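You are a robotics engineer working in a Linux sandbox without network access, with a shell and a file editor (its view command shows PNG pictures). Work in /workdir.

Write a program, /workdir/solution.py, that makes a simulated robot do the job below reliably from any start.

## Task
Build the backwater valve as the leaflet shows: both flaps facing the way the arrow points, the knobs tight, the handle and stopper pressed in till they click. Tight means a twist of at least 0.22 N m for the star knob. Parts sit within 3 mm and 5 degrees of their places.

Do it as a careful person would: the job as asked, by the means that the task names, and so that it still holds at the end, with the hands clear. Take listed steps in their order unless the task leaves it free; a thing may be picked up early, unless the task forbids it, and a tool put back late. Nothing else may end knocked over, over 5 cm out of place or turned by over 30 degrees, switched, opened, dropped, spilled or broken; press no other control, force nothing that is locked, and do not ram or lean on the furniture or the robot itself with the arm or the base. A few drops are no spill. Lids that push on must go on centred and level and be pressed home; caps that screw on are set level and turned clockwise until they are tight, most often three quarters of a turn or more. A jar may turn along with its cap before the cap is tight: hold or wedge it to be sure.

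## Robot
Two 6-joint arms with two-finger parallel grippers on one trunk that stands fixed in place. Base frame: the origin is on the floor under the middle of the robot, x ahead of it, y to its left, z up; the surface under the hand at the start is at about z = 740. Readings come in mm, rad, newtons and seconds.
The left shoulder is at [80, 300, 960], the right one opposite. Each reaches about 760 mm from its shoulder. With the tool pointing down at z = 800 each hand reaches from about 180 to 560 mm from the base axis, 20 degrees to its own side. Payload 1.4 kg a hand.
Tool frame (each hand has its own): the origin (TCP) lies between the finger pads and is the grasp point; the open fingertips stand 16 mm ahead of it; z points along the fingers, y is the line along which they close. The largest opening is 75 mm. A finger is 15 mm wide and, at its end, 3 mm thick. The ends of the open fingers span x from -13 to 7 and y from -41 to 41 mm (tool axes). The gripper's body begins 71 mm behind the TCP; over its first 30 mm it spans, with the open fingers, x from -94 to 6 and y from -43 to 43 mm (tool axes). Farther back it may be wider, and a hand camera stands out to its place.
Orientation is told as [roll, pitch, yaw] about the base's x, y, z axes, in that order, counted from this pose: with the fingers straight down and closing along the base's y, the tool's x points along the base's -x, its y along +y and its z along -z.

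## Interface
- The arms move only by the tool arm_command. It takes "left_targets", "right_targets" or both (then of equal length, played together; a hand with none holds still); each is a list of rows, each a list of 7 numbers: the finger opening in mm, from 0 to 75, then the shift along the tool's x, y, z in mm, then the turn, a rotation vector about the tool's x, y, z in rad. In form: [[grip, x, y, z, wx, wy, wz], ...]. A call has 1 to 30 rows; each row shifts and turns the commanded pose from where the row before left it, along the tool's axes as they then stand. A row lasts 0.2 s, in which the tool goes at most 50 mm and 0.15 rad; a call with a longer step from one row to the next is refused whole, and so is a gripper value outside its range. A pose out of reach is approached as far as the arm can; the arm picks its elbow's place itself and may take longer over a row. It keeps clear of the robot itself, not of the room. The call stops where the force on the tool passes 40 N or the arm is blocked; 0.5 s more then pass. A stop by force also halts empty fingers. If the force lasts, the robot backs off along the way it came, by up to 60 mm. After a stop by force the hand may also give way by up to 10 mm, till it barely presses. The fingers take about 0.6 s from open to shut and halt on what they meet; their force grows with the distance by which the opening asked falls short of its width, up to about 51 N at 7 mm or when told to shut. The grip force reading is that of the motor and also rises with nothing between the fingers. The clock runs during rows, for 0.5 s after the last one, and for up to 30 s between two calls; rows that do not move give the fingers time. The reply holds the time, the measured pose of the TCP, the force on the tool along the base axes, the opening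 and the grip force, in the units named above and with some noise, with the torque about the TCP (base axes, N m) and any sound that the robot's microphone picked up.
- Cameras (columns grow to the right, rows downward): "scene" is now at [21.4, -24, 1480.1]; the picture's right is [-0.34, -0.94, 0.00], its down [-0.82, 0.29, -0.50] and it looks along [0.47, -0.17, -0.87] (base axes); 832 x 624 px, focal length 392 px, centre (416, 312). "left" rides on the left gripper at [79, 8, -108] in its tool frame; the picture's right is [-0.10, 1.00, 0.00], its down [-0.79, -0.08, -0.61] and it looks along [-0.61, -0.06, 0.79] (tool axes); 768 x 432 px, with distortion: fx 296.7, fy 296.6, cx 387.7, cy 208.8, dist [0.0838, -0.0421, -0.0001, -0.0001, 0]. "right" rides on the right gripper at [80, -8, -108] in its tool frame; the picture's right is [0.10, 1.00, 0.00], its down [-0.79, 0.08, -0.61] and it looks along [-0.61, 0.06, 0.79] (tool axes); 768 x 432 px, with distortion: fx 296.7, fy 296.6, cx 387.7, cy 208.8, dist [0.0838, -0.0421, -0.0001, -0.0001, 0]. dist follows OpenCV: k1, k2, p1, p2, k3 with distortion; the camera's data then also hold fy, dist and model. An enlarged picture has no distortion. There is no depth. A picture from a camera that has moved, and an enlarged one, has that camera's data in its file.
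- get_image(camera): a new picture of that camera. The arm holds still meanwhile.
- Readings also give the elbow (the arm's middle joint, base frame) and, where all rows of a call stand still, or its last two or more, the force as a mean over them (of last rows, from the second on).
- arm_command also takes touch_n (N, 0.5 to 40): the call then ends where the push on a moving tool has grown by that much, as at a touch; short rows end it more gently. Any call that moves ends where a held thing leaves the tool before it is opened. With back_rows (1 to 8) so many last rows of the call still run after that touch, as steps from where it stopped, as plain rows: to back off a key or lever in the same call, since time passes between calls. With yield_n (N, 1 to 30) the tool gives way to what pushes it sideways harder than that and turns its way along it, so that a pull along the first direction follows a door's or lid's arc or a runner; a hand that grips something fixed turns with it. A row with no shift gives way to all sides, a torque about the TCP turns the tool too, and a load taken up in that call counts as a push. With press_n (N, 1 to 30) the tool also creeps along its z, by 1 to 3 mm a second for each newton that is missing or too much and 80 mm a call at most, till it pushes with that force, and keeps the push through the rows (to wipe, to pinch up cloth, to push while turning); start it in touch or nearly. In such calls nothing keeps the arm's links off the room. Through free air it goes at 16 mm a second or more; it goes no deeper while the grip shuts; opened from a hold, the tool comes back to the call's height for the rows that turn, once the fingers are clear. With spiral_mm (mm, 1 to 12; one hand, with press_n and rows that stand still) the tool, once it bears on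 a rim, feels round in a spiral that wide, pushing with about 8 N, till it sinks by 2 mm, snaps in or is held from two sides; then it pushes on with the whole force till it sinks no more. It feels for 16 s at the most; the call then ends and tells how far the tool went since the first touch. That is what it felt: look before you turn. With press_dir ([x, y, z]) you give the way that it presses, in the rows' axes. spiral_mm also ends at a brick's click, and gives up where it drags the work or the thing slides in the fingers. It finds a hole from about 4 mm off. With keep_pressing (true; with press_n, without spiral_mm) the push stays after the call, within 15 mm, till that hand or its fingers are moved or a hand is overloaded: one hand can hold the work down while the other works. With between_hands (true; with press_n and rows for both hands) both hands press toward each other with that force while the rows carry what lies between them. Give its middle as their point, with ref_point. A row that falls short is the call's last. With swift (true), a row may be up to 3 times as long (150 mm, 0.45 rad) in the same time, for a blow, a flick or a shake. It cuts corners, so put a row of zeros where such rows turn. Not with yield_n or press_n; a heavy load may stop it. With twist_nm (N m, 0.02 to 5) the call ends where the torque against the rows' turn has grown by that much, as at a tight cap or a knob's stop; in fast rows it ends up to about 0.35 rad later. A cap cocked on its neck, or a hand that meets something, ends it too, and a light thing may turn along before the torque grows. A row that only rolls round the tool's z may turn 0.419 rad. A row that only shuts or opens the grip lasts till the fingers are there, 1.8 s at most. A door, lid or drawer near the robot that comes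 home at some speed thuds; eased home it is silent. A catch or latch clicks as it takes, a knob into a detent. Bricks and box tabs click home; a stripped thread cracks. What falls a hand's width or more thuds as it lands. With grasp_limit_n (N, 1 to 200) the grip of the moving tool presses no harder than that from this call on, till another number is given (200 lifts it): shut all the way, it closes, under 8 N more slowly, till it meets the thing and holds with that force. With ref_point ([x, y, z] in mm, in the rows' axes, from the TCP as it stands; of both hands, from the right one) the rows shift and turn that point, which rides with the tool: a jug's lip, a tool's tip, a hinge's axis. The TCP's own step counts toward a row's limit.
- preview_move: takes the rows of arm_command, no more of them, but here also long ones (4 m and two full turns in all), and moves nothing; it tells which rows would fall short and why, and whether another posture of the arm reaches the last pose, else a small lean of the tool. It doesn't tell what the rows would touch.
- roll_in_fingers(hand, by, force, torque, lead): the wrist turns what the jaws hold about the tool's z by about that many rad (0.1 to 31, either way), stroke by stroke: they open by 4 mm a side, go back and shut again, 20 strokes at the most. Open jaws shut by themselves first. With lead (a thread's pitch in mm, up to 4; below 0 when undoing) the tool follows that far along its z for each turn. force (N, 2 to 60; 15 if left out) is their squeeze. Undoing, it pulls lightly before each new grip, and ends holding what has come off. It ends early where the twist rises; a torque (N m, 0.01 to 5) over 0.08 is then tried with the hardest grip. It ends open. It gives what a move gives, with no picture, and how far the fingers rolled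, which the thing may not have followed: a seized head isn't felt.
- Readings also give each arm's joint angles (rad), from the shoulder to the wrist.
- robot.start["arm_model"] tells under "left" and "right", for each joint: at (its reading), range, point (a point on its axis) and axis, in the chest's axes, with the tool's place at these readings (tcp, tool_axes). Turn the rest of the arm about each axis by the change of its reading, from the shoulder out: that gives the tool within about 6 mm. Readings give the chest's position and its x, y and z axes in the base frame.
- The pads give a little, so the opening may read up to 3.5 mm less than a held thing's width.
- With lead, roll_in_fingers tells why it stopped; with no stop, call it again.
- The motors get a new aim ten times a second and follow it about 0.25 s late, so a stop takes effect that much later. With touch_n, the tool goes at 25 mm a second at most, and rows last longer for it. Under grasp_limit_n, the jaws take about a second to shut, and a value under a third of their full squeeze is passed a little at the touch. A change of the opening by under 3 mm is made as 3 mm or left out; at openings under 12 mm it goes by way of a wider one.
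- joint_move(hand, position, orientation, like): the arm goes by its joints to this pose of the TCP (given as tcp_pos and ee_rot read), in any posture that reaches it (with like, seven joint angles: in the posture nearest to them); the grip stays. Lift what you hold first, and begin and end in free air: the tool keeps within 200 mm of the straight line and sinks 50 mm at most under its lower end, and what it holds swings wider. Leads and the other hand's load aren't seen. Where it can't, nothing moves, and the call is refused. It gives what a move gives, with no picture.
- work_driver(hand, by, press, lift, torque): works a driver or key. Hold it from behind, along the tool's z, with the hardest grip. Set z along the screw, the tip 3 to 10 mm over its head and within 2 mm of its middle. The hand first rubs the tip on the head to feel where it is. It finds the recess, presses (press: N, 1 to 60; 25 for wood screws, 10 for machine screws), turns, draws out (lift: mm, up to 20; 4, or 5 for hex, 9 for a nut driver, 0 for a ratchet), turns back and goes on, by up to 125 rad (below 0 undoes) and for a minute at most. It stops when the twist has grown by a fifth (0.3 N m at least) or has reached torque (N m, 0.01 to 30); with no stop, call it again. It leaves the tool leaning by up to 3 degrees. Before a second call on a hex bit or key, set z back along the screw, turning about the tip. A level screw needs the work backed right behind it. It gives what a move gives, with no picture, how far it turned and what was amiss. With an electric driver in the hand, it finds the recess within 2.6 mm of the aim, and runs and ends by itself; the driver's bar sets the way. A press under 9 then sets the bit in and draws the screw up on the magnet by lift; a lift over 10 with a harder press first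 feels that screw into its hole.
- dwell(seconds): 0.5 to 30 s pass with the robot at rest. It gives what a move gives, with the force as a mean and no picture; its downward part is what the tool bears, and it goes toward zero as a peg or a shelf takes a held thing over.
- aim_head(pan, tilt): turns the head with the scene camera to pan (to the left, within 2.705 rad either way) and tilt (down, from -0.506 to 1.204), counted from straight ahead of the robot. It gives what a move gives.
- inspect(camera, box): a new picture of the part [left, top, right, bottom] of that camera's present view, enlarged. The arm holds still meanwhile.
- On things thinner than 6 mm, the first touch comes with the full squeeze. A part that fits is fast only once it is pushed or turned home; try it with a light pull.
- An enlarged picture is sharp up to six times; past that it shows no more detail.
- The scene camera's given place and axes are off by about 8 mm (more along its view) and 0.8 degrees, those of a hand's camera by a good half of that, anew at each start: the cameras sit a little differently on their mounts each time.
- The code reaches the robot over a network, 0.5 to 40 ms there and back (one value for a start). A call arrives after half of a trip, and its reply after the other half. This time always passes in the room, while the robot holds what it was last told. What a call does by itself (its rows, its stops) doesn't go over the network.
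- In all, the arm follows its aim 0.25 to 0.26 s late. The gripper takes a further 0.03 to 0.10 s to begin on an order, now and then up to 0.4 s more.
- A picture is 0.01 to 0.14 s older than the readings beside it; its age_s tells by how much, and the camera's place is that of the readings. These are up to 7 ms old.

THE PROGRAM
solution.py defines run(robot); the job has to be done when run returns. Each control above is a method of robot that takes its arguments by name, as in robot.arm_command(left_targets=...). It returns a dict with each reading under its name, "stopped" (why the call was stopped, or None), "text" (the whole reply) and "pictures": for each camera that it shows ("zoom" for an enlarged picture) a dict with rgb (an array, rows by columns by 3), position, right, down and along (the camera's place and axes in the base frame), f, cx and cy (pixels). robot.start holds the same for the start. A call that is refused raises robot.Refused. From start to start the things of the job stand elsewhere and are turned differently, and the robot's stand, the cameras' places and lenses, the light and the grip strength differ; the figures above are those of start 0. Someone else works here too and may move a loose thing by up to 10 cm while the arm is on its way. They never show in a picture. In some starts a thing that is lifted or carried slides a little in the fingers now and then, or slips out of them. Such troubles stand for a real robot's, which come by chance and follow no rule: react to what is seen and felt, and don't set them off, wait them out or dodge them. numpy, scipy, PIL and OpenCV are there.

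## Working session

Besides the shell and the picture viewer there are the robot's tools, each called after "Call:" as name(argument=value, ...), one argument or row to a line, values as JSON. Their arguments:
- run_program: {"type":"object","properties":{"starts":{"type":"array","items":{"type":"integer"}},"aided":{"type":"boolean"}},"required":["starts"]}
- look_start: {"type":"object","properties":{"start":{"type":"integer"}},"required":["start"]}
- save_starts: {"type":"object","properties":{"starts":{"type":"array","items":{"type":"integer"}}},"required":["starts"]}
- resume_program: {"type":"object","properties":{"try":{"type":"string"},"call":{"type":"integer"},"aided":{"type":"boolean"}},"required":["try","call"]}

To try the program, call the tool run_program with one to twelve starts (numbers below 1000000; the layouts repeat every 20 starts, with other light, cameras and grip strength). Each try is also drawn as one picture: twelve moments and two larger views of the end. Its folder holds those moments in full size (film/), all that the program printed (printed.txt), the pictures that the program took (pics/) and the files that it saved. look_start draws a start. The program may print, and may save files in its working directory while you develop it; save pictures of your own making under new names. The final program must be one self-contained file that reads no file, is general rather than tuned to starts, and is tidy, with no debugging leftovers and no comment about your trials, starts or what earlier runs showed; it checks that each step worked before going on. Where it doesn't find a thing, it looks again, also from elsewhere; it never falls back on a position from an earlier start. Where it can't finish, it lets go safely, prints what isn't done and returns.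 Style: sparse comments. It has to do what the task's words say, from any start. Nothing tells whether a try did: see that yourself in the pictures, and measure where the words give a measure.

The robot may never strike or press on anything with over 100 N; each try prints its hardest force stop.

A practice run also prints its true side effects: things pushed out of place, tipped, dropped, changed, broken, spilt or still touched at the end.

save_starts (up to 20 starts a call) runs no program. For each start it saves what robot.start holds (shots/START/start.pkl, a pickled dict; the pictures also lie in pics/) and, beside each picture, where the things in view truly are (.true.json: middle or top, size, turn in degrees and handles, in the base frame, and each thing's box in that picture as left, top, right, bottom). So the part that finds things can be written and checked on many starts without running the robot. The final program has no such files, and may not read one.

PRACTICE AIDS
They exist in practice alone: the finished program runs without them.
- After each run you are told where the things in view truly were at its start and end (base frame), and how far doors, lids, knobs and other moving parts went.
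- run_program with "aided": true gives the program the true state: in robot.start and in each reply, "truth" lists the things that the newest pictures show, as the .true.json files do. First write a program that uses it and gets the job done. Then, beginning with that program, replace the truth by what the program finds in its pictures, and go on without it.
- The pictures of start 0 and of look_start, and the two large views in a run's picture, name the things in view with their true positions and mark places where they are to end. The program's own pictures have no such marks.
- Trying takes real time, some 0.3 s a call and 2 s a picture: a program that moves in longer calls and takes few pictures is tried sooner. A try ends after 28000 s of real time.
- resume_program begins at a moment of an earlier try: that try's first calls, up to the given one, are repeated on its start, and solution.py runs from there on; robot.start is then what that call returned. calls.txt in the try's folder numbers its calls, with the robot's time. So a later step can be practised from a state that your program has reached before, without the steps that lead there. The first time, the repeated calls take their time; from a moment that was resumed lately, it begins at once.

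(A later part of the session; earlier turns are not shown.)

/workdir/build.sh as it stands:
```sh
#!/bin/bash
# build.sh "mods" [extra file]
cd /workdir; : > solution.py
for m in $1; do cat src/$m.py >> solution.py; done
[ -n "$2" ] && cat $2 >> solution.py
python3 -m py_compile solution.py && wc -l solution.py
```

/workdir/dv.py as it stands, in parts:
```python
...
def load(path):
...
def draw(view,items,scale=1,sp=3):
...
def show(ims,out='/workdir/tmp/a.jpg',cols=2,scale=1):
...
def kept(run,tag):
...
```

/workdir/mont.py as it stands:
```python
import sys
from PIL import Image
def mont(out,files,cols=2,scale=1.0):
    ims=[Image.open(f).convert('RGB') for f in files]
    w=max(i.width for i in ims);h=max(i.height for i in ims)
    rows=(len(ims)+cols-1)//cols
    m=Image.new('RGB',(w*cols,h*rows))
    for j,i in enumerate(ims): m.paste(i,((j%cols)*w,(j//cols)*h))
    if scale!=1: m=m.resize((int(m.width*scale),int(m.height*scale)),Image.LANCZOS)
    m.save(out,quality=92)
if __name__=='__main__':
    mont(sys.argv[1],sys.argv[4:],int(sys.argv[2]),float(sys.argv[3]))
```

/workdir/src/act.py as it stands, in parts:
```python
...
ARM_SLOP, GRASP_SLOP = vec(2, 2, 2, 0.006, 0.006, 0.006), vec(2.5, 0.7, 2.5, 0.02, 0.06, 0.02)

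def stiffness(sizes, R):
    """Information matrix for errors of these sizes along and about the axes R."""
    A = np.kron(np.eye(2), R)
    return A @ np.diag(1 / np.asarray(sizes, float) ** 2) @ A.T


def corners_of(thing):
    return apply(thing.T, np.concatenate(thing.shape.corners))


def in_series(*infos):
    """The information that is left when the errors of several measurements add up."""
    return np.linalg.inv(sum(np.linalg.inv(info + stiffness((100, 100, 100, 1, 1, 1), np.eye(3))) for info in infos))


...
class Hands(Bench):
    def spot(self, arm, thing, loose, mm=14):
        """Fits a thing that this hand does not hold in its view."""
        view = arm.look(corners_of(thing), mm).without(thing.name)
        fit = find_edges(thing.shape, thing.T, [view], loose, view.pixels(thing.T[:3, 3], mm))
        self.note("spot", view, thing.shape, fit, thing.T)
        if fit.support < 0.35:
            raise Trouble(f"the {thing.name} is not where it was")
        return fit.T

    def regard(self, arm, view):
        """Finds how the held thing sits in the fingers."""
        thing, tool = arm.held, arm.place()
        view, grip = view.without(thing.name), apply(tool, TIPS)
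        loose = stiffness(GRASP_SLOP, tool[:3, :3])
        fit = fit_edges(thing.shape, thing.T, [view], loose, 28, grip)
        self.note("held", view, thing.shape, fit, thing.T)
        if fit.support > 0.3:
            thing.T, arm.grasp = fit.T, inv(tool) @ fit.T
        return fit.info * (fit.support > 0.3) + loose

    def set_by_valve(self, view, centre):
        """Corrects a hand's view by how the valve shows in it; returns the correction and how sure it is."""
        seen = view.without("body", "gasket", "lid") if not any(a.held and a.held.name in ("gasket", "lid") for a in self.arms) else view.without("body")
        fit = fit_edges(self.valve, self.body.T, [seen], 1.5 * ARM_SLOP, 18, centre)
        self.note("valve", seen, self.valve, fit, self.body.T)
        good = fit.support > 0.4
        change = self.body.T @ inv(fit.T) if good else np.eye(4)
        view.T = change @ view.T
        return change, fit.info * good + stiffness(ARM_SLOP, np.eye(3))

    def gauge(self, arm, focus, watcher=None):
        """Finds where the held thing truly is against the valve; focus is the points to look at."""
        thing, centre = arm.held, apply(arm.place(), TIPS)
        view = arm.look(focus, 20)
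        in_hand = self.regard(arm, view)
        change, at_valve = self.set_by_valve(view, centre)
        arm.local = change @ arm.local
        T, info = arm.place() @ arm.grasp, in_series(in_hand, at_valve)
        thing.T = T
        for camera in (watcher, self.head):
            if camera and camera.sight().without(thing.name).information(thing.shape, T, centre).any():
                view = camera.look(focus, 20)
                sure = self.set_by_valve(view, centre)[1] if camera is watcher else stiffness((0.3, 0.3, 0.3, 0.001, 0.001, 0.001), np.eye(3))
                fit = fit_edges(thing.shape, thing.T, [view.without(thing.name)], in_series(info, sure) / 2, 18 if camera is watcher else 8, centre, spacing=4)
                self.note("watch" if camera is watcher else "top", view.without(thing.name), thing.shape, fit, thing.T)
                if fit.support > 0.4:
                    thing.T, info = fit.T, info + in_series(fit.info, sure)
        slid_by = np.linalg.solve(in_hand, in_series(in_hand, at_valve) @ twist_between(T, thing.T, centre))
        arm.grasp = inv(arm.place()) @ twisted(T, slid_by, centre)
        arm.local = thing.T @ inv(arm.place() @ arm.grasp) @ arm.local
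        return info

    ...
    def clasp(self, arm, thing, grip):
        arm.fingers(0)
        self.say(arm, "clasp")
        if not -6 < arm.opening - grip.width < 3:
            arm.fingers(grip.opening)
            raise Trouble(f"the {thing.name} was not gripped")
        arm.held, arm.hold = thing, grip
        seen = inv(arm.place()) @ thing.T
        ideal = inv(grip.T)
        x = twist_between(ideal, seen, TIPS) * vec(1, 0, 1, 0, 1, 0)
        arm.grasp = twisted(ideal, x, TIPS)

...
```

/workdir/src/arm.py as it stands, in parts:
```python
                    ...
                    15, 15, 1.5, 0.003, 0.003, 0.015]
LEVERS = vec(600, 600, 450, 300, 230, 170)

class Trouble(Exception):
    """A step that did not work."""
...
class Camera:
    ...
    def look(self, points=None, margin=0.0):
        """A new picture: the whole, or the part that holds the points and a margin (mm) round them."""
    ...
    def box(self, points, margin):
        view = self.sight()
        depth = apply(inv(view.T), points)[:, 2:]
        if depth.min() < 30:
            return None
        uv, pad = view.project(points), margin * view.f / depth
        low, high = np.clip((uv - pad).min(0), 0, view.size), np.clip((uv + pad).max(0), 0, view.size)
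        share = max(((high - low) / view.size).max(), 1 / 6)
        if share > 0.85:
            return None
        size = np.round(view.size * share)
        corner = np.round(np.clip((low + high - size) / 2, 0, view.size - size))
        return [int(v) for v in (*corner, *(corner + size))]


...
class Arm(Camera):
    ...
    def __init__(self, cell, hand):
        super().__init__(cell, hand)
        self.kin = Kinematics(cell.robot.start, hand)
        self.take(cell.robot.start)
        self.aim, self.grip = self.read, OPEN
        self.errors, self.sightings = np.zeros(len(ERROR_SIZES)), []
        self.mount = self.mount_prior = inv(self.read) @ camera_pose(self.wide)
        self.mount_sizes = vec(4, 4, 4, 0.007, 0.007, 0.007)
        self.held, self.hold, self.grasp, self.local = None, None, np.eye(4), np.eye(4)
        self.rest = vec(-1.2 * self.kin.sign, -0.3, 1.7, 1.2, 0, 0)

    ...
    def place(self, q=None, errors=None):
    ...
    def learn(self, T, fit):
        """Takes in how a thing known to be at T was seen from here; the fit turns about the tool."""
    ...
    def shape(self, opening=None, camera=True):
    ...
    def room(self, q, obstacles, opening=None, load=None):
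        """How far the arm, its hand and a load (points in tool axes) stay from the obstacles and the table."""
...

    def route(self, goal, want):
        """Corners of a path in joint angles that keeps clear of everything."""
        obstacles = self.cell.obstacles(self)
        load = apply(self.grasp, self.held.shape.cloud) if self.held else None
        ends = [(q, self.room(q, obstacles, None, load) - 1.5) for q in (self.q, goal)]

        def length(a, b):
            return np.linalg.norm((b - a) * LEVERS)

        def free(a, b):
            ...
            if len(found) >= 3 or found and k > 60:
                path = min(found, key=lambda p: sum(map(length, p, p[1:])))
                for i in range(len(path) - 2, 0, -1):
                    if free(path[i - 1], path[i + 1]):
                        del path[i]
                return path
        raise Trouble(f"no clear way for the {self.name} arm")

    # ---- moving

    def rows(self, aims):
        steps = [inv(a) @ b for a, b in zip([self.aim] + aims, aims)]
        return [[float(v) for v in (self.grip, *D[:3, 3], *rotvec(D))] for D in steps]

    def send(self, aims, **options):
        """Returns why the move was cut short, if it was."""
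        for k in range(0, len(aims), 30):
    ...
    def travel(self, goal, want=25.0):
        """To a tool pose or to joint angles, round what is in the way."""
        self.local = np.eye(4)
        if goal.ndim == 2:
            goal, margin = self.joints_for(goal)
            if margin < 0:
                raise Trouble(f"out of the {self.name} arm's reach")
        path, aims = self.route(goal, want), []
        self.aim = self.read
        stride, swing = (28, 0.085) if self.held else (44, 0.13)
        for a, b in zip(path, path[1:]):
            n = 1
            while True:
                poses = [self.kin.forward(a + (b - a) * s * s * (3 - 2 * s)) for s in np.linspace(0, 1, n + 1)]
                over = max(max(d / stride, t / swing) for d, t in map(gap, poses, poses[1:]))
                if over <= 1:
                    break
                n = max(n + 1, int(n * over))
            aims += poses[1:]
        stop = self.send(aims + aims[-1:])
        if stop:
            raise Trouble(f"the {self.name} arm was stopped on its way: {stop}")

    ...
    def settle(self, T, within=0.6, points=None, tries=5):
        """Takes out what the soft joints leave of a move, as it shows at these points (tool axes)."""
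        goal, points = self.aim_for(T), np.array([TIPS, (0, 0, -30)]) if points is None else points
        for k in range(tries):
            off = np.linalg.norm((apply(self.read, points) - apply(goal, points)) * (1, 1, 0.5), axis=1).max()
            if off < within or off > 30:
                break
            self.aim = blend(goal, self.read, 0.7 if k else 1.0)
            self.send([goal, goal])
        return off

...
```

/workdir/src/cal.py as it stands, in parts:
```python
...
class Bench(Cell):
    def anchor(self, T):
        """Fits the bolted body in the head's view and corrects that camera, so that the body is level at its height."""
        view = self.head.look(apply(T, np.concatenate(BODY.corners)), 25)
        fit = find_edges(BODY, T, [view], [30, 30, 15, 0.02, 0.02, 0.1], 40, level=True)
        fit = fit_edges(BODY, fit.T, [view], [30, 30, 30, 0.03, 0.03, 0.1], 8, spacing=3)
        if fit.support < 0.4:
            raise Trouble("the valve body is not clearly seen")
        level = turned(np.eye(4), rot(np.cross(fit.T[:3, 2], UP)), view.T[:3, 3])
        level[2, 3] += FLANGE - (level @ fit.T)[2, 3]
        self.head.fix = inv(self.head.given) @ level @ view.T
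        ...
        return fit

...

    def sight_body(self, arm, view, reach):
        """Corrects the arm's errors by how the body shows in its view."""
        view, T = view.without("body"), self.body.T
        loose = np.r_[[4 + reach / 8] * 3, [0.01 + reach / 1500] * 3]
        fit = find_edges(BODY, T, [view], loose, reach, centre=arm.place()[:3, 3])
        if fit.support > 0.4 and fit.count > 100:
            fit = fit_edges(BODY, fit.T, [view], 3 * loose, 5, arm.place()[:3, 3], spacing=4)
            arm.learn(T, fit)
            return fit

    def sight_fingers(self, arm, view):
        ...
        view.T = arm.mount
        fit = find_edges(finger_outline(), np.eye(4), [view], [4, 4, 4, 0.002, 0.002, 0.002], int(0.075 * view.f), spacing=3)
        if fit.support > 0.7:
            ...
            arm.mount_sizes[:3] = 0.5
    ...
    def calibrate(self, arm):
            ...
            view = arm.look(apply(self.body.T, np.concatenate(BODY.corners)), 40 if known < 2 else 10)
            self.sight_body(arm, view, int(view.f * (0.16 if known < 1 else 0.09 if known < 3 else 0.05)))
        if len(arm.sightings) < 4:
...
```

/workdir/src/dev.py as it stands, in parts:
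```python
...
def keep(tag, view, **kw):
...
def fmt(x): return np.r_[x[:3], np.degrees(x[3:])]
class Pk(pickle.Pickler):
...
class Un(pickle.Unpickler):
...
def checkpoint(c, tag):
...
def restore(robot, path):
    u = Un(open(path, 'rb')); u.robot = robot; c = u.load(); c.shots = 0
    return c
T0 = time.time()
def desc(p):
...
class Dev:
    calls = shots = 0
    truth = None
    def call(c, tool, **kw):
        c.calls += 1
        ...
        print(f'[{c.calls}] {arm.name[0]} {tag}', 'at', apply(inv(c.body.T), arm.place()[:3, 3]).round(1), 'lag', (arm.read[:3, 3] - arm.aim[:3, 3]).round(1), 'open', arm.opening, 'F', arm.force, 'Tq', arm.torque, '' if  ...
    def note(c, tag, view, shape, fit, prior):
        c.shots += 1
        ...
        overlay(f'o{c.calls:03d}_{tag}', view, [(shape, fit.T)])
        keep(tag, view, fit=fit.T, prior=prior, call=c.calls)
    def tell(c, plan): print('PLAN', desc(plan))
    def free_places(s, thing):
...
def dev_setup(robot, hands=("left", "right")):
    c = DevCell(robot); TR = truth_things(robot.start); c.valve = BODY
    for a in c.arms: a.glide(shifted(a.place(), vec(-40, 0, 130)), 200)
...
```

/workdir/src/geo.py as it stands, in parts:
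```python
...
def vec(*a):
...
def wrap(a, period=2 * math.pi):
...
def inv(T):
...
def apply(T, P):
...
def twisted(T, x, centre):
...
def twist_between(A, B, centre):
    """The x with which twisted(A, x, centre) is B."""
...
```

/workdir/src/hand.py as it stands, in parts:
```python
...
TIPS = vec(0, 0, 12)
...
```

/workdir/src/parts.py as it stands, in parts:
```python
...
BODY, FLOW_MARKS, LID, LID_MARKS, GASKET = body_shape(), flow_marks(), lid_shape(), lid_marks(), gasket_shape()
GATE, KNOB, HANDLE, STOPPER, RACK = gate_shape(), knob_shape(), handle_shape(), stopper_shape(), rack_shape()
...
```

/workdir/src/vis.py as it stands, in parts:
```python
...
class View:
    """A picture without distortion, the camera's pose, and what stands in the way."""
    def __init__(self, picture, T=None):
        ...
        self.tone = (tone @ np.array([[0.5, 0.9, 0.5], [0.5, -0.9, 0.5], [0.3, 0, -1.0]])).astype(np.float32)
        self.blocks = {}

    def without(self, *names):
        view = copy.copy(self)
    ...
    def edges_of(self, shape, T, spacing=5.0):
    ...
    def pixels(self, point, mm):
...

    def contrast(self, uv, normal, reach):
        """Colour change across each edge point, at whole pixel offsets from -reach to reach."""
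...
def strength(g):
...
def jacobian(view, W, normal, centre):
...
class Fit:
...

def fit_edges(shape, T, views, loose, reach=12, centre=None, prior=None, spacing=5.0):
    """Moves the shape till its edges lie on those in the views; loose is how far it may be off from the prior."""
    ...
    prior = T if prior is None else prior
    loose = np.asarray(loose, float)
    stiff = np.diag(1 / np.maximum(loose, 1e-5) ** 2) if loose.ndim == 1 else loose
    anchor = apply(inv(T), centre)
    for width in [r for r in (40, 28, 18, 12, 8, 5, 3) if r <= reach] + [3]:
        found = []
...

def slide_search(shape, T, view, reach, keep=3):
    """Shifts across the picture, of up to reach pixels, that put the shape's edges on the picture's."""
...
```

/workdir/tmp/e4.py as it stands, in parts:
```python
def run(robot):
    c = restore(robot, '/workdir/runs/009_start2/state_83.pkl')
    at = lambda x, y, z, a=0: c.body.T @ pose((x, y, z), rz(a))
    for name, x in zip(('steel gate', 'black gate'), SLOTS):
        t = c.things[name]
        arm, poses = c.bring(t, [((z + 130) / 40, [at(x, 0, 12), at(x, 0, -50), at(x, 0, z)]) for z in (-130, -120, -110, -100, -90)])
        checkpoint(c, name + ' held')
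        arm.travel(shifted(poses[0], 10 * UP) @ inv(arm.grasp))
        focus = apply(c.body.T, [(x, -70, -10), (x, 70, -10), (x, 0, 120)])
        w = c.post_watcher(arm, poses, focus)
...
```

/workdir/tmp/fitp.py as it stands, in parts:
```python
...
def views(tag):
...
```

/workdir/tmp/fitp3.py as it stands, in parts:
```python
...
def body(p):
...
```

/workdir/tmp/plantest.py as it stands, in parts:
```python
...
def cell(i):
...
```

```bash
cd /workdir/runs/011_start2 && head -48 printed.txt | cut -c1-190; python3 ../../mont.py ../../tmp/a.jpg 2 0.9 $(ls o*watch.jpg | head -2) $(ls o*valve.jpg | head -2)
```

```text
PLAN put-90
=== CHECKPOINT steel gate held call 83 real 1s
   watcher 3.036223532138303 [0.53 0.53 0.56 0.58 0.61] 50
   092_held sup 0.65 n 239 moved [ 0.5 -0.   1.4 -0.1 -1.2  0. ]
   092_valve sup 0.86 n 164 moved [ 0.1  1.6  1.4 -0.1 -0.5  0.8]
   093_valve sup 0.86 n 92 moved [-0.9  0.7  1.  -0.1  0.3 -0.3]
   093_watch sup 0.34 n 733 moved [-1.8 -2.  -2.6 -0.9  1.2  1.4]
   094_top sup 0.35 n 59 moved [-0.1 -0.1 -0.   0.1  0.4  0.1]
[94] l line up at [-44.4 -49.5 100. ] lag [0.6 0.9 1.5] open 5.8 F [ 0.8  0.7 -2.7] Tq [0.   0.12 0.02] (np.float64(3.12), 2.46)
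   097_held sup 0.71 n 235 moved [-0.4  0.1  0.6 -0.3 -2.  -0. ]
   097_valve sup 0.89 n 180 moved [-1.4 -1.6 -0.3  0.2 -0.1  0.4]
   098_valve sup 0.82 n 96 moved [-1.   0.1  1.  -0.1  0.3 -0.4]
   098_watch sup 0.26 n 686 moved [-4.2 -4.7  1.6 -1.   2.2  1.2]
[98] l line up at [-47.4 -49.   99.1] lag [0.1 0.8 0.1] open 5.8 F [ 1.3 -0.3 -1.5] Tq [-0.01  0.12  0.04] (np.float64(4.0), 1.86)
   105_held sup 0.65 n 234 moved [-1.3  0.1  0.4 -0.1 -0.6  0. ]
   105_valve sup 0.91 n 187 moved [-2.1 -3.5 -0.8  0.2  0.1 -0.1]
   106_valve sup 0.81 n 98 moved [-1.1 -0.3  0.9 -0.2  0.2 -0.4]
   106_watch sup 0.26 n 656 moved [-0.7 -0.7 -1.4  1.1  2.5  1. ]
[106] l line up at [-47.5 -46.7 100.8] lag [ 1.1 -0.8  1.6] open 5.8 F [ 2.6  0.6 -2.5] Tq [-0.03 -0.18  0.  ] (np.float64(3.54), 1.91)
[117] l settled at [-44.5 -48.3  98.9] lag [ 0.4 -0.2  0.7] open 5.8 F [ 5.7 -0.6  1.5] Tq [ 0.07 -0.33 -0.04] 1.196957532666465
   TRUE steel gate [(array([-42.,   0.,  60.]), 1, 2)]
[119] l down -10.0 at [-45.  -49.8  82.6] lag [-1.1  0.2 -1.6] open 5.8 F [4.8 0.6 1.5] Tq [ 0.1  -0.3  -0.09] 
[-1.85 -0.58 -1.91 -0.11  0.44 -0.71]
[120] l down -25.0 at [-44.7 -50.9  66.5] lag [-2.1 -0.1 -2.7] open 5.8 F [6.9 1.7 0.2] Tq [ 0.06 -0.3  -0.11] 
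[-3.74 -0.36 -3.32  0.17  0.92 -0.71]
[121] l down -60.0 at [-45.3 -52.5  34.3] lag [-3.8  0.5  0.1] open 5.8 F [7.2 0.9 1.6] Tq [ 0.05 -0.08 -0.21] 
[-4.44 -0.41 -0.15 -0.28  0.41 -0.62]
[122] l down -90.0 at [-45.3 -52.3   5.2] lag [-3.6  0.5  0.9] open 5.8 F [7.6 0.9 1.9] Tq [-0.03  0.04 -0.19] 
[-4.11 -0.59  0.76 -0.33  0.35 -0.66]
   TRUE steel gate [(array([-42.,   0., -31.]), 0, 1)]
   TRUE steel gate [(array([-42.,   0., -67.]), 0, 0)]
=== CHECKPOINT steel gate in call 129 real 66s
PLAN Lw44([-4,0,124] 38) PASS t49 Rw6([0,-41,97] 60) put-100
   132_spot sup 0.68 n 409 moved [-5.2 -0.3 -0.1  0.3 -0.3 -0.2]
[138] l reach at [-245.5   54.1   21.8] lag [1.1 0.4 3.1] open 58.1 F [-0.7 -0.6 -1.4] Tq [ 0.03 -0.01  0.05] 
   139_spot sup 0.79 n 502 moved [ 1.2  1.9  0.1  0.1 -0.9  0.1]
[145] l reach at [-246.4   61.    -3. ] lag [-0.2 -0.7  1.8] open 58.1 F [ 3.3 -0.4 -0.9] Tq [ 0.03  0.03 -0.02] 
[146] l clasp at [-247.5   61.2   -2.4] lag [-0.   0.4  2.4] open 42.8 F [ 0.5 -1.1  2.7] Tq [0.11 0.15 0.09] 
[147] l lift at [-247.3   58.8   45.2] lag [-2.5 -0.2 -2.4] open 42.8 F [-0.1  0.4 -0.8] Tq [-0.03 -0.01  0.02] 
   148_held sup 0.79 n 530 moved [-0.7  0.1  0.3  0.  -0.5  0.1]
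PLAN PASS t49 Rw6([0,-41,97] 60) put-100
   151_held sup 0.74 n 527 moved [ 0.  -0.   0.2  0.1  0.1 -0.1]
   155_spot sup 0.60 n 271 moved [ 0.6 -0.   0.9 -0.2 -0.1 -0.3]
[161] r reach at [ -56.3 -149.4  211.1] lag [ 0.3 -0.   0.8] open 25.8 F [-1.  -0.1 -1.2] Tq [-0.02  0.   -0.01] 
   162_spot sup 0.66 n 225 moved [-1.6  1.  -2.7 -1.1  0.2  0.9]
[165] r reach at [ -72.9 -148.5  192.6] lag [ 0.  -0.   0.9] open 25.8 F [-1.2 -0.9 -1.3] Tq [ 0.   -0.01  0.  ] 
[166] r clasp at [ -72.8 -148.5  192.7] lag [ 0.  -0.1  1. ] open 5.4 F [ 0.1  0.5 -0.1] Tq [ 0.2   0.04 -0.09] 
[168] l back at [-146.3 -207.9  242.8] lag [-0.2  1.2  0.8] open 54.1 F [0.2 0.4 0.2] Tq [ 0.   -0.03  0.  ] 
```

View /workdir/tmp/a.jpg

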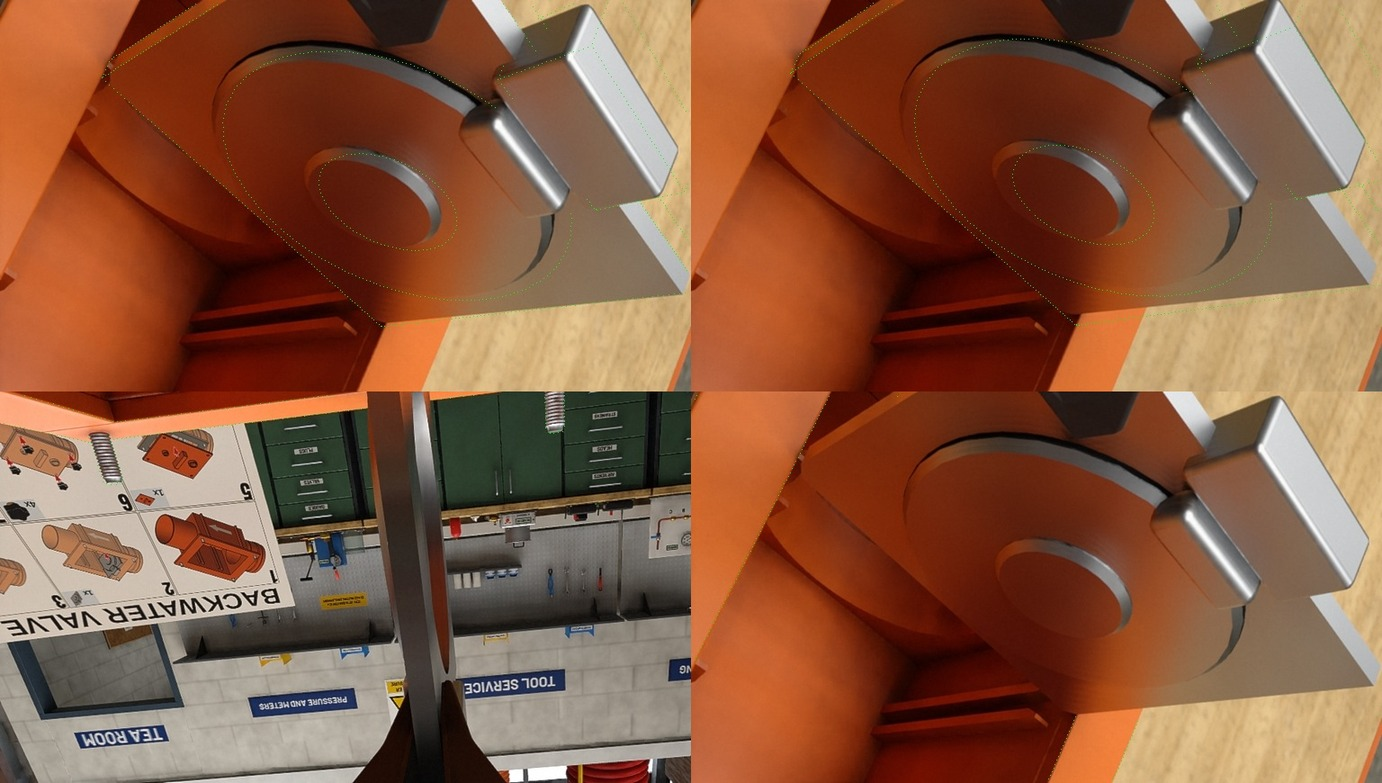

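```bash
cd /workdir && df -h . | tail -1 && python3 - <<'E'
p='src/vis.py';s=open(p).read()
a=s.index('def slide_search')
s=s[:a]+'''def likely_poses(shape, T, view, stiff, centre, keep):
    """Twists of the shape, within what stiff allows, that bring its edges near those in the picture."""
    P, uv, normal = view.edges_of(shape, T, 5.0)
    if len(P) < 12:
        return []
    pick, rng = np.linspace(0, len(P) - 1, min(len(P), 160)).astype(int), np.random.default_rng(0)
    W, uv, normal = apply(T, P[pick]), uv[pick], normal[pick]
    Ju, Jv, J = (jacobian(view, W, n, centre) for n in (np.tile((1.0, 0), (len(W), 1)), np.tile((0, 1.0), (len(W), 1)), normal))
    kind = np.round(np.arctan2(normal[:, 1], normal[:, 0]) * 8 / math.pi).astype(int) % 8
    metric, spread = J.T @ J / len(J), np.linalg.inv(stiff)
    sizes = np.sqrt(np.abs(np.linalg.eigvals(spread @ metric)))
    radius = next((r for r in (2, 3, 4, 6, 8, 12) if np.prod(np.maximum(2.5 * sizes / r, 1)) < 500), 16)

    def scores(x):
        maps = view.nearness(radius)
        u = np.clip((uv[:, 0] + x @ Ju.T) / 2 + 0.25, 0, maps.shape[2] - 1).astype(int)
        v = np.clip((uv[:, 1] + x @ Jv.T) / 2 + 0.25, 0, maps.shape[1] - 1).astype(int)
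        return maps[kind, v, u].mean(-1) - 0.004 * ((x @ stiff) * x).sum(-1)

    def distinct(x, count):
        x, chosen = x[np.argsort(-scores(x))[:400]], []
        while len(x) and len(chosen) < count:
            chosen.append(x[0])
            x = x[(((x - x[0]) @ metric) * (x - x[0])).sum(1) > 1.5 * radius ** 2]
        return np.array(chosen)

    x = distinct(np.r_[np.zeros((1, 6)), 1.25 * rng.normal(size=(5000, 6)) @ np.linalg.cholesky(spread).T], 16)
    for radius in [r for r in (16, 12, 8, 6, 4, 3, 3, 2) if r <= radius]:
        near = x[:, None] + rng.normal(size=(len(x), 100, 6)) @ np.linalg.cholesky(np.linalg.inv(2 * stiff + 4 * metric / radius ** 2)).T
        near[:, 0] = x
        x = near[np.arange(len(x)), scores(near).argmax(1)]
    return distinct(x, keep)


def find_edges(shape, T, views, loose, centre=None, keep=3, spacing=5.0):
    """The best of the fits that begin at the likely poses in the first view."""
    centre, stiff = apply(T, sum(shape.bounds) / 2) if centre is None else centre, stiffness(loose)
    fits = [fit_edges(shape, twisted(T, x, centre), views, stiff, 8, centre + x[:3], T, spacing)
            for x in likely_poses(shape, T, views[0], stiff, centre, keep)]

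    def merit(fit):
        x = twist_between(T, fit.T, centre)
        return fit.support - 0.004 * x @ stiff @ x

    return max(fits, key=merit, default=Fit(T, centre=centre))
'''
s=s.replace('''    loose = np.asarray(loose, float)
    stiff = np.diag(1 / np.maximum(loose, 1e-5) ** 2) if loose.ndim == 1 else loose
    anchor = apply(inv(T), centre)
''','''    stiff, anchor = stiffness(loose), apply(inv(T), centre)
''')
s=s.replace('''def fit_edges(''','''def stiffness(sizes, R=np.eye(3)):
    """The information matrix for errors of these sizes along and about the axes R; a matrix stays as it is."""
    A, sizes = np.kron(np.eye(2), R), np.asarray(sizes, float)
    return sizes if sizes.ndim == 2 else A @ np.diag(1 / sizes ** 2) @ A.T


def fit_edges(''')
s=s.replace('''        self.blocks = {}

''','''        self.blocks, self.maps = {}, {}

''',1)
s=s.replace('''    def contrast(self''','''    def nearness(self, radius):
        """For eight directions, at half size: how strong an edge of that direction lies within about radius pixels."""
        if not self.maps:
            gx, gy = (cv2.Sobel(self.tone, cv2.CV_32F, k, 1 - k, ksize=3) / 4 for k in (1, 0))
            c, s = (cv2.GaussianBlur(m.sum(2), (0, 0), 1.2) for m in (gx * gx - gy * gy, 2 * gx * gy))
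            size, angle = strength(1.2 * np.sqrt(np.hypot(c, s))), np.arctan2(s, c) / 2
            self.maps[0] = [cv2.dilate(size * (np.abs(wrap(angle - k * math.pi / 8, math.pi)) < 0.3), np.ones((2, 2)), anchor=(0, 0))[::2, ::2]
                            for k in range(8)]
        if radius not in self.maps:
            disc = cv2.getStructuringElement(cv2.MORPH_ELLIPSE, (radius // 3 * 2 + 1,) * 2)
            maps = [cv2.GaussianBlur(cv2.dilate(m, disc), (0, 0), radius / 4) for m in self.maps[0]]
            self.maps[radius] = np.array([m - 0.7 * cv2.GaussianBlur(m, (0, 0), 2 * radius) for m in maps])
        return self.maps[radius]

    def contrast(self''')
open(p,'w').write(s)

p='src/cal.py';s=open(p).read()
s=s.replace("find_edges(BODY, T, [view], [30, 30, 15, 0.02, 0.02, 0.1], 40, level=True)","find_edges(BODY, T, [view], [12, 12, 8, 0.015, 0.015, 0.04])")
s=s.replace("def sight_body(self, arm, view, reach):","def sight_body(self, arm, view, doubt):")
s=s.replace('''        loose = np.r_[[4 + reach / 8] * 3, [0.01 + reach / 1500] * 3]
        fit = find_edges(BODY, T, [view], loose, reach, centre=arm.place()[:3, 3])
''','''        loose = doubt * vec(1, 1, 1, 0.004, 0.004, 0.004)
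        fit = find_edges(BODY, T, [view], loose, arm.place()[:3, 3], 5)
''')
s=s.replace("            arm.learn(T, fit)\n","            self.note('body', view, BODY, fit, T, loose)\n            arm.learn(T, fit)\n")
s=s.replace("[4, 4, 4, 0.002, 0.002, 0.002], int(0.075 * view.f), spacing=3)","[4, 4, 4, 0.002, 0.002, 0.002], spacing=3)")
s=s.replace("int(view.f * (0.16 if known < 1 else 0.09 if known < 3 else 0.05))","12 if known < 1 else 7 if known < 3 else 4")
open(p,'w').write(s)

p='src/arm.py';s=open(p).read()
s=s.replace("share = max(((high - low) / view.size).max(), 1 / 6)","share = max(((high - low) / view.size).max(), 1 / 6, view.f / depth.mean() / SHARPEST)")
s=s.replace("LEVERS = vec","SHARPEST = 4.0  # pixels per mm worth having\nLEVERS = vec")
s=s.replace("            if off < within or off > 30:","            self.cell.log.append(np.round(twist_between(goal, self.read, goal[:3, 3]) * (1, 1, 1, 100, 100, 100), 1))\n            if off < within or off > 30:")
open(p,'w').write(s)

p='src/act.py';s=open(p).read()
a=s.index('def stiffness');b=s.index('def corners_of')
s=s[:a]+s[b:]
s=s.replace(", np.eye(3))",")")
s=s.replace("fit = find_edges(thing.shape, thing.T, [view], loose, view.pixels(thing.T[:3, 3], mm))",'fit = find_edges(thing.shape, thing.T, [view], loose)').replace('fit, thing.T)\n        if fit.support < 0.35','fit, thing.T, loose)\n        if fit.support < 0.35')
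s=s.replace("fit = fit_edges(thing.shape, thing.T, [view], loose, 28, grip)\n        self.note(\"held\", view, thing.shape, fit, thing.T)","fit = find_edges(thing.shape, thing.T, [view], loose, grip)\n        self.note(\"held\", view, thing.shape, fit, thing.T, loose)")
s=s.replace("fit_edges(self.valve, self.body.T, [seen], 1.5 * ARM_SLOP, 18, centre)\n        self.note(\"valve\", seen, self.valve, fit, self.body.T)","find_edges(self.valve, self.body.T, [seen], ARM_SLOP, centre)\n        self.note(\"valve\", seen, self.valve, fit, self.body.T, ARM_SLOP)")
s=s.replace("fit_edges(thing.shape, thing.T, [view.without(thing.name)], in_series(info, sure) / 2, 18 if camera is watcher else 8, centre, spacing=4)","find_edges(thing.shape, thing.T, [view.without(thing.name)], in_series(info, sure) / 2, centre, spacing=4)")
s=s.replace("thing.shape, fit, thing.T)\n                if fit.support > 0.4","thing.shape, fit, thing.T, in_series(info, sure) / 2)\n                if fit.support > 0.4")
s=s.replace("view = arm.look(focus, 20)","view = arm.look(focus, 45)").replace("view = camera.look(focus, 20)","view = camera.look(focus, 60)")
open(p,'w').write(s)

p='src/dev.py';s=open(p).read()
s=s.replace("def note(c, tag, view, shape, fit, prior):","def note(c, tag, view, shape, fit, prior, loose=None):")
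s=s.replace("        keep(tag, view, fit=fit.T, prior=prior, call=c.calls)\n",'''        v = copy.copy(view); v.tone = v.free = None; v.maps = {}; v.rgb = cv2.imencode('.png', view.rgb)[1]
        with open(f'n{c.calls:03d}_{tag}.pkl', 'wb') as f:
            p = Pk(f); p.robot = c.robot; p.dump(dict(view=v, shape=shape, fit=fit, prior=prior, loose=loose))
''')
s=s.replace("    calls = shots = 0\n","    calls = shots = 0\n    log = []\n")
s=s.replace("    def note(","        if c.log and VERBOSE: print('        settle', *c.log)\n        c.log.clear()\n    def note(")
s=s.replace("T0 = time.time()","T0 = time.time(); VERBOSE = True; CELL = []")
s=s.replace("c.shots = 0\n    return c","c.shots = 0; CELL.append(c)\n    return c").replace("c.valve = BODY","c.valve = BODY; CELL.append(c)")
s+='''def run(robot):
    try: main(robot)
    except Exception:
        print(traceback.format_exc()[-700:]); checkpoint(CELL[-1], 'crash')
def noted(path):
    u = Un(open(path, 'rb')); u.robot = None; d = u.load(); v = d['view']; rgb = cv2.imdecode(v.rgb, 1)
    d['view'] = View(dict(rgb=rgb, f=v.f, cx=v.c[0] + .5, cy=v.c[1] + .5), v.T); d['view'].blocks = v.blocks
    return d
'''
open(p,'w').write(s)
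E
cat > tmp/t1.py <<'E'
import os;os.environ['MODS']='geo vis parts hand arm cal plan act dev'
exec(open('/workdir/dv.py').read())
ims=[]
for d in kept('011','watch'):
    v=d['view'];t0=time.time();c=apply(d['prior'],(0,-41,97))
    f=find_edges(GATE,d['prior'],[v],[2.5,3,3,.06,.02,.02],c);print(f.support,fmt(twist_between(d['prior'],f.T,c)),time.time()-t0);ims.append(draw(v,[(GATE,f.T)]))
show(ims[:2])
E
python3 tmp/t1.py
```

```text
/dev/vda        252G  2.0G   80G   3% /
0.502894661175724 [-0.85 -0.95 -8.48  0.48  0.88  1.13] 0.13513731956481934
0.4795073369894995 [-5.43 -2.95 -8.    1.37  1.71  0.53] 0.12003231048583984
0.4644601713682719 [-5.09 -3.42 -8.8   1.48  2.03  0.65] 0.1200559139251709
```

View /workdir/tmp/a.jpg

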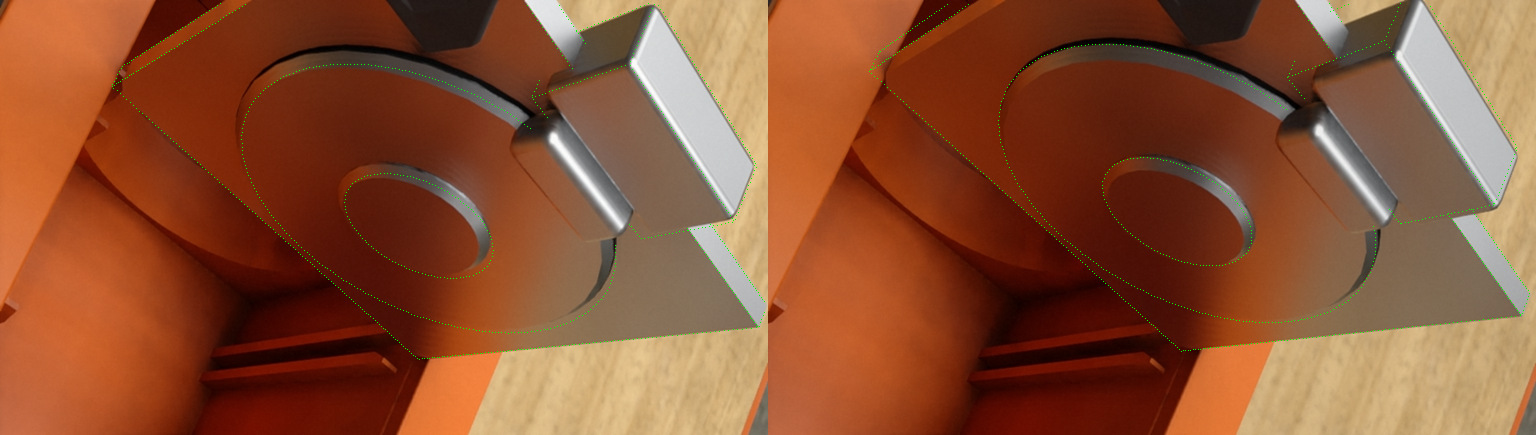

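```bash
cd /workdir && python3 - <<'E'
p='src/arm.py';s=open(p).read()
a=s.index('    def route');b=s.index('    # ---- moving')
s=s[:a]+'''    def route(self, goal, want, slope):
        """Corners of a path in joint angles whose room grows by slope from both ends to want."""
        obstacles, rng = self.cell.obstacles(self), self.cell.rng
        load = apply(self.grasp, self.held.shape.cloud) if self.held else None
        ends = [(q, self.room(q, obstacles, None, load) - 1.5) for q in (self.q, goal)]

        def length(a, b):
            return np.linalg.norm((b - a) * LEVERS, axis=-1)

        def advance(a, b):
            """How far, as a share, the way from a to b is free."""
            done, good, total = 0.0, 0.0, length(a, b) + 1e-6
            while good < 1:
                q = a + (b - a) * min(1.0, done / total)
                spare = self.room(q, obstacles, None, load) - min(want, *(r + slope * length(q, e) for e, r in ends))
                if spare < 0:
                    break
                good, done = min(1.0, done / total), done + spare + 10
            return good

        def shortened(path):
            for _ in range(25 * (len(path) > 2)):
                i, j = sorted(rng.choice(len(path) - 1, 2, replace=False))
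                a, b = (path[k] + (path[k + 1] - path[k]) * rng.choice([s, rng.random()]) for k, s in ((i, 0), (j, 1)))
                new = [q for q in path[:i + 1] + [a, b] + path[j + 1:]]
                new = [q for q, after in zip(new, new[1:]) if length(q, after) > 1e-6] + [goal]
                if sum(map(length, new, new[1:])) + 60 * len(new) < sum(map(length, path, path[1:])) + 60 * len(path) and advance(a, b) == 1:
                    path = new
                if len(path) < 3:
                    break
            return path

        if advance(self.q, goal) == 1:
            return [self.q, goal]
        trees = ([[self.q]], [[goal]])
        for k in range(800):
            tree, other = trees[k % 2], trees[1 - k % 2]
            branch = tree[int(rng.random() ** 0.7 * len(tree))]
            step = (rng.normal(size=6) + vec(0, -0.6, 0, 0, 0, 0)) * rng.uniform(0.08, 0.4)
            step = np.clip(branch[-1] + step, self.kin.low + 0.06, self.kin.high - 0.06) - branch[-1]
            share = advance(branch[-1], branch[-1] + step)
            if share > 0.3:
                tree.append(branch + [branch[-1] + step * share])
                meet = min(other, key=lambda b: length(b[-1], tree[-1][-1]))
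                if advance(tree[-1][-1], meet[-1]) == 1:
                    path = tree[-1] + meet[::-1]
                    return shortened(path[::-1] if k % 2 else path)

'''+s[b:]
s=s.replace("        path, aims = self.route(goal, want), []\n        self.aim = self.read\n",'''        path = self.route(goal, want, 0.2) or self.route(goal, want / 2, 0.05)
        if not path:
            raise Trouble(f"no clear way for the {self.name} arm")
        self.aim, aims = self.read, []
''')
s=s.replace("new = [q for q in path[:i + 1] + [a, b] + path[j + 1:]]","new = path[:i + 1] + [a, b] + path[j + 1:]")
s=s.replace("self.held, self.hold, self.grasp, self.local = None, None, np.eye(4), np.eye(4)","self.held, self.hold, self.grasp, self.taken, self.local = None, None, np.eye(4), np.eye(4), np.eye(4)")
open(p,'w').write(s)
p='src/act.py';s=open(p).read()
s=s.replace("arm.grasp = twisted(ideal, x, TIPS)","arm.grasp = arm.taken = twisted(ideal, x, TIPS)")
s=s.replace("fit = find_edges(thing.shape, thing.T, [view], loose, grip)\n        self.note(\"held\", view, thing.shape, fit, thing.T, loose)","fit = find_edges(thing.shape, tool @ arm.taken, [view], loose, grip)\n        self.note(\"held\", view, thing.shape, fit, tool @ arm.taken, loose)")
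s=s.replace("arm.grasp = inv(arm.place()) @ twisted(T, slid_by, centre)","arm.grasp = arm.taken = inv(arm.place()) @ twisted(T, slid_by, centre)")
open(p,'w').write(s)
E
sed -i 's/^def run(robot):/def main(robot):/; s#c = restore(robot, .*#c = dev_setup(robot); checkpoint(c, "setup")#; s/-8 \* UP/-4 * UP/' tmp/e4.py; ./build.sh "geo vis parts hand arm cal plan act dev" tmp/e4.py
```

```text
1639 solution.py
```

Call:
run_program(
  starts=[2],
  aided=true,
)

```text
start 2: the program ran to its end; ended at 354 s after 203 calls; force stops 0; side effects: none; picture: runs/012_start2/film.png
truly, at the start (base frame, mm): steel flap gate middle [567.0, 204.0, 815.0], turned -178.0 degrees; black flap gate middle [637.0, 206.0, 815.0], turned -178.0 degrees; lid gasket middle [404.0, 229.0, 757.0], turned -90.0 degrees; backwater valve lid middle [600.0, -415.0, 758.0], turned 85.0 degrees; star knob middle [350.0, 65.0, 753.0], turned 76.0 degrees; star knob middle [357.0, -31.0, 753.0], turned 53.0 degrees; star knob middle [398.0, -177.0, 753.0], turned 10.0 degrees; star knob middle [416.0, 48.0, 753.0], turned -129.0 degrees; locking handle middle [481.0, -221.0, 752.0], turned -95.0 degrees; test stopper middle [434.0, -75.0, 756.0], turned -91.0 degrees; lever block middle [415.0, -290.0, 757.0], turned -90.0 degrees; gasket rest middle [404.0, 229.0, 748.0], turned -90.0 degrees; gate rack middle [607.0, 205.0, 762.0], turned 2.0 degrees
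truly, at the end (base frame, mm): steel flap gate middle [570.0, 2.0, 823.0], turned -90.0 degrees; black flap gate middle [571.0, -68.0, 823.0], turned -90.0 degrees; lid gasket middle [404.0, 229.0, 757.0], turned -90.0 degrees; backwater valve lid middle [600.0, -415.0, 758.0], turned 85.0 degrees; star knob middle [350.0, 65.0, 753.0], turned 76.0 degrees; star knob middle [357.0, -31.0, 753.0], turned 53.0 degrees; star knob middle [398.0, -177.0, 753.0], turned 10.0 degrees; star knob middle [416.0, 48.0, 753.0], turned -129.0 degrees; locking handle middle [481.0, -221.0, 752.0], turned -95.0 degrees; test stopper middle [434.0, -75.0, 756.0], turned -91.0 degrees
1  4.1 -0.4  2.5  0.4]
[176] r line up at [ 24.  -54.8 111.7] lag [ 0.5 -0.3  0.2] open 5.4 F [ 0.3 -0.7 -0.2] Tq [ 0.    0.06 -0.02] (np.float64(12.24), 0.38)
        settle [-1.9  1.1 -2.1 -0.7  0.9  0.3] [-0.3  0.1 -1.1 -0.2  0.2 -0.3] [-0.3  0.2 -1.1 -0.2  0.2 -0.3] [-0.2  0.2 -1.1 -0.1  0.2  0.2] [ 0.5 -0.3  0.2  0.  -0.   0.1]
   178_held sup 0.66 n 210 moved [ 4.5 -0.2  0.4  0.4 -2.3 -0. ]
   178_valve sup 0.89 n 212 moved [-1.2 -1.   0.3  0.1 -0.   0.1]
   179_valve sup 0.91 n 267 moved [-1.1 -1.  -0.2 -0.1 -0.  -0.2]
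   179_watch sup 0.82 n 206 moved [-5.9 -0.7  1.  -0.1  2.3  0. ]
[179] r line up at [ 24.5 -48.3 109.3] lag [ 0.7  0.6 -0. ] open 5.4 F [ 1.3  0.9 -0.2] Tq [0.01 0.04 0.  ] (np.float64(0.64), 0.44)
        settle [ 0.7  0.6 -0.   0.   0.5 -0.2]
   182_held sup 0.68 n 213 moved [ 4.7 -0.1  1.1  0.3 -4.5 -0.3]
   182_valve sup 0.89 n 212 moved [-1.5  0.5  0.   0.1 -0.   0.2]
   183_valve sup 0.90 n 272 moved [-1.1 -0.9 -0.1 -0.1 -0.  -0.2]
   183_watch sup 0.83 n 206 moved [-5.5 -0.4  0.3 -0.2  4.5  0.1]
[183] r line up at [ 25.7 -48.2 109.3] lag [-0.   0.5  0.4] open 5.4 F [0.7 0.7 0.3] Tq [ 0.01  0.06 -0.05] (np.float64(1.6), 0.44)
        settle [ 0.8 -0.2  0.6  0.5 -0.2 -0.1] [-0.   0.5  0.4 -0.1 -0.1  0.1]
[192] r settled at [ 25.3 -48.8 108.6] lag [ 0.1  0.  -0.3] open 5.4 F [-0.4 -0.8  0.7] Tq [-0.01  0.03  0.  ] 0.38422389066979096
        settle [ 0.7  0.6  1.7  0.1 -0.  -0. ] [-0.2  0.2 -0.4 -0.2  0.3 -0. ] [-0.6 -0.8 -1.6 -0.3  0.3 -0.1] [-0.6 -0.8 -1.6 -0.3  0.3 -0.1] [ 0.2 -0.1  0.7  0.4 -0.7 -0. ] [-0.4  0.5  1.3  0.3 -0.1  0.2] [ 0.2 -0.1  0.2 -0.2 -0.   0.5] [ 0.2 -0.2 -0.3 -0.3 -0.   0.4] [ 0.1  0.  -0.3 -0.3 -0.   0.4]
   TRUE black gate [(array([28., -0., 73.]), 0, 0)]
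[194] r down -10.0 at [ 26.4 -48.   92.5] lag [ 1.  -1.1  1.6] open 5.4 F [-0.9  0.7  0.7] Tq [0.   0.09 0.03] 
[ 1.22 -0.92  1.77  0.17 -0.14 -0.16]
[195] r down -25.0 at [ 26.1 -48.5  77.3] lag [ 0.5 -0.8  1.3] open 5.4 F [-0.1  0.3  0.6] Tq [0.   0.01 0.02] 
[ 0.86 -0.37  1.56  0.31 -0.21 -0.14]
[196] r down -60.0 at [ 25.9 -48.8  42.4] lag [ 0.2 -0.6  1.5] open 5.4 F [ 0.1  0.3 -0.4] Tq [0.01 0.06 0.01] 
[ 0.42 -0.16  1.66  0.31 -0.14 -0.14]
[197] r down -100.0 at [ 25.6 -48.    0.7] lag [ 0.9 -0.3 -0.2] open 5.4 F [-0.2  1.  -0.1] Tq [-0.02  0.1  -0.05] 
[ 0.46 -0.18 -0.44  0.12  0.28 -0.08]
   TRUE black gate [(array([ 28.,   1., -36.]), 0, 0)]
   TRUE black gate [(array([ 28.,   1., -67.]), 0, 0)]
=== CHECKPOINT black gate in call 203 real 327s
```

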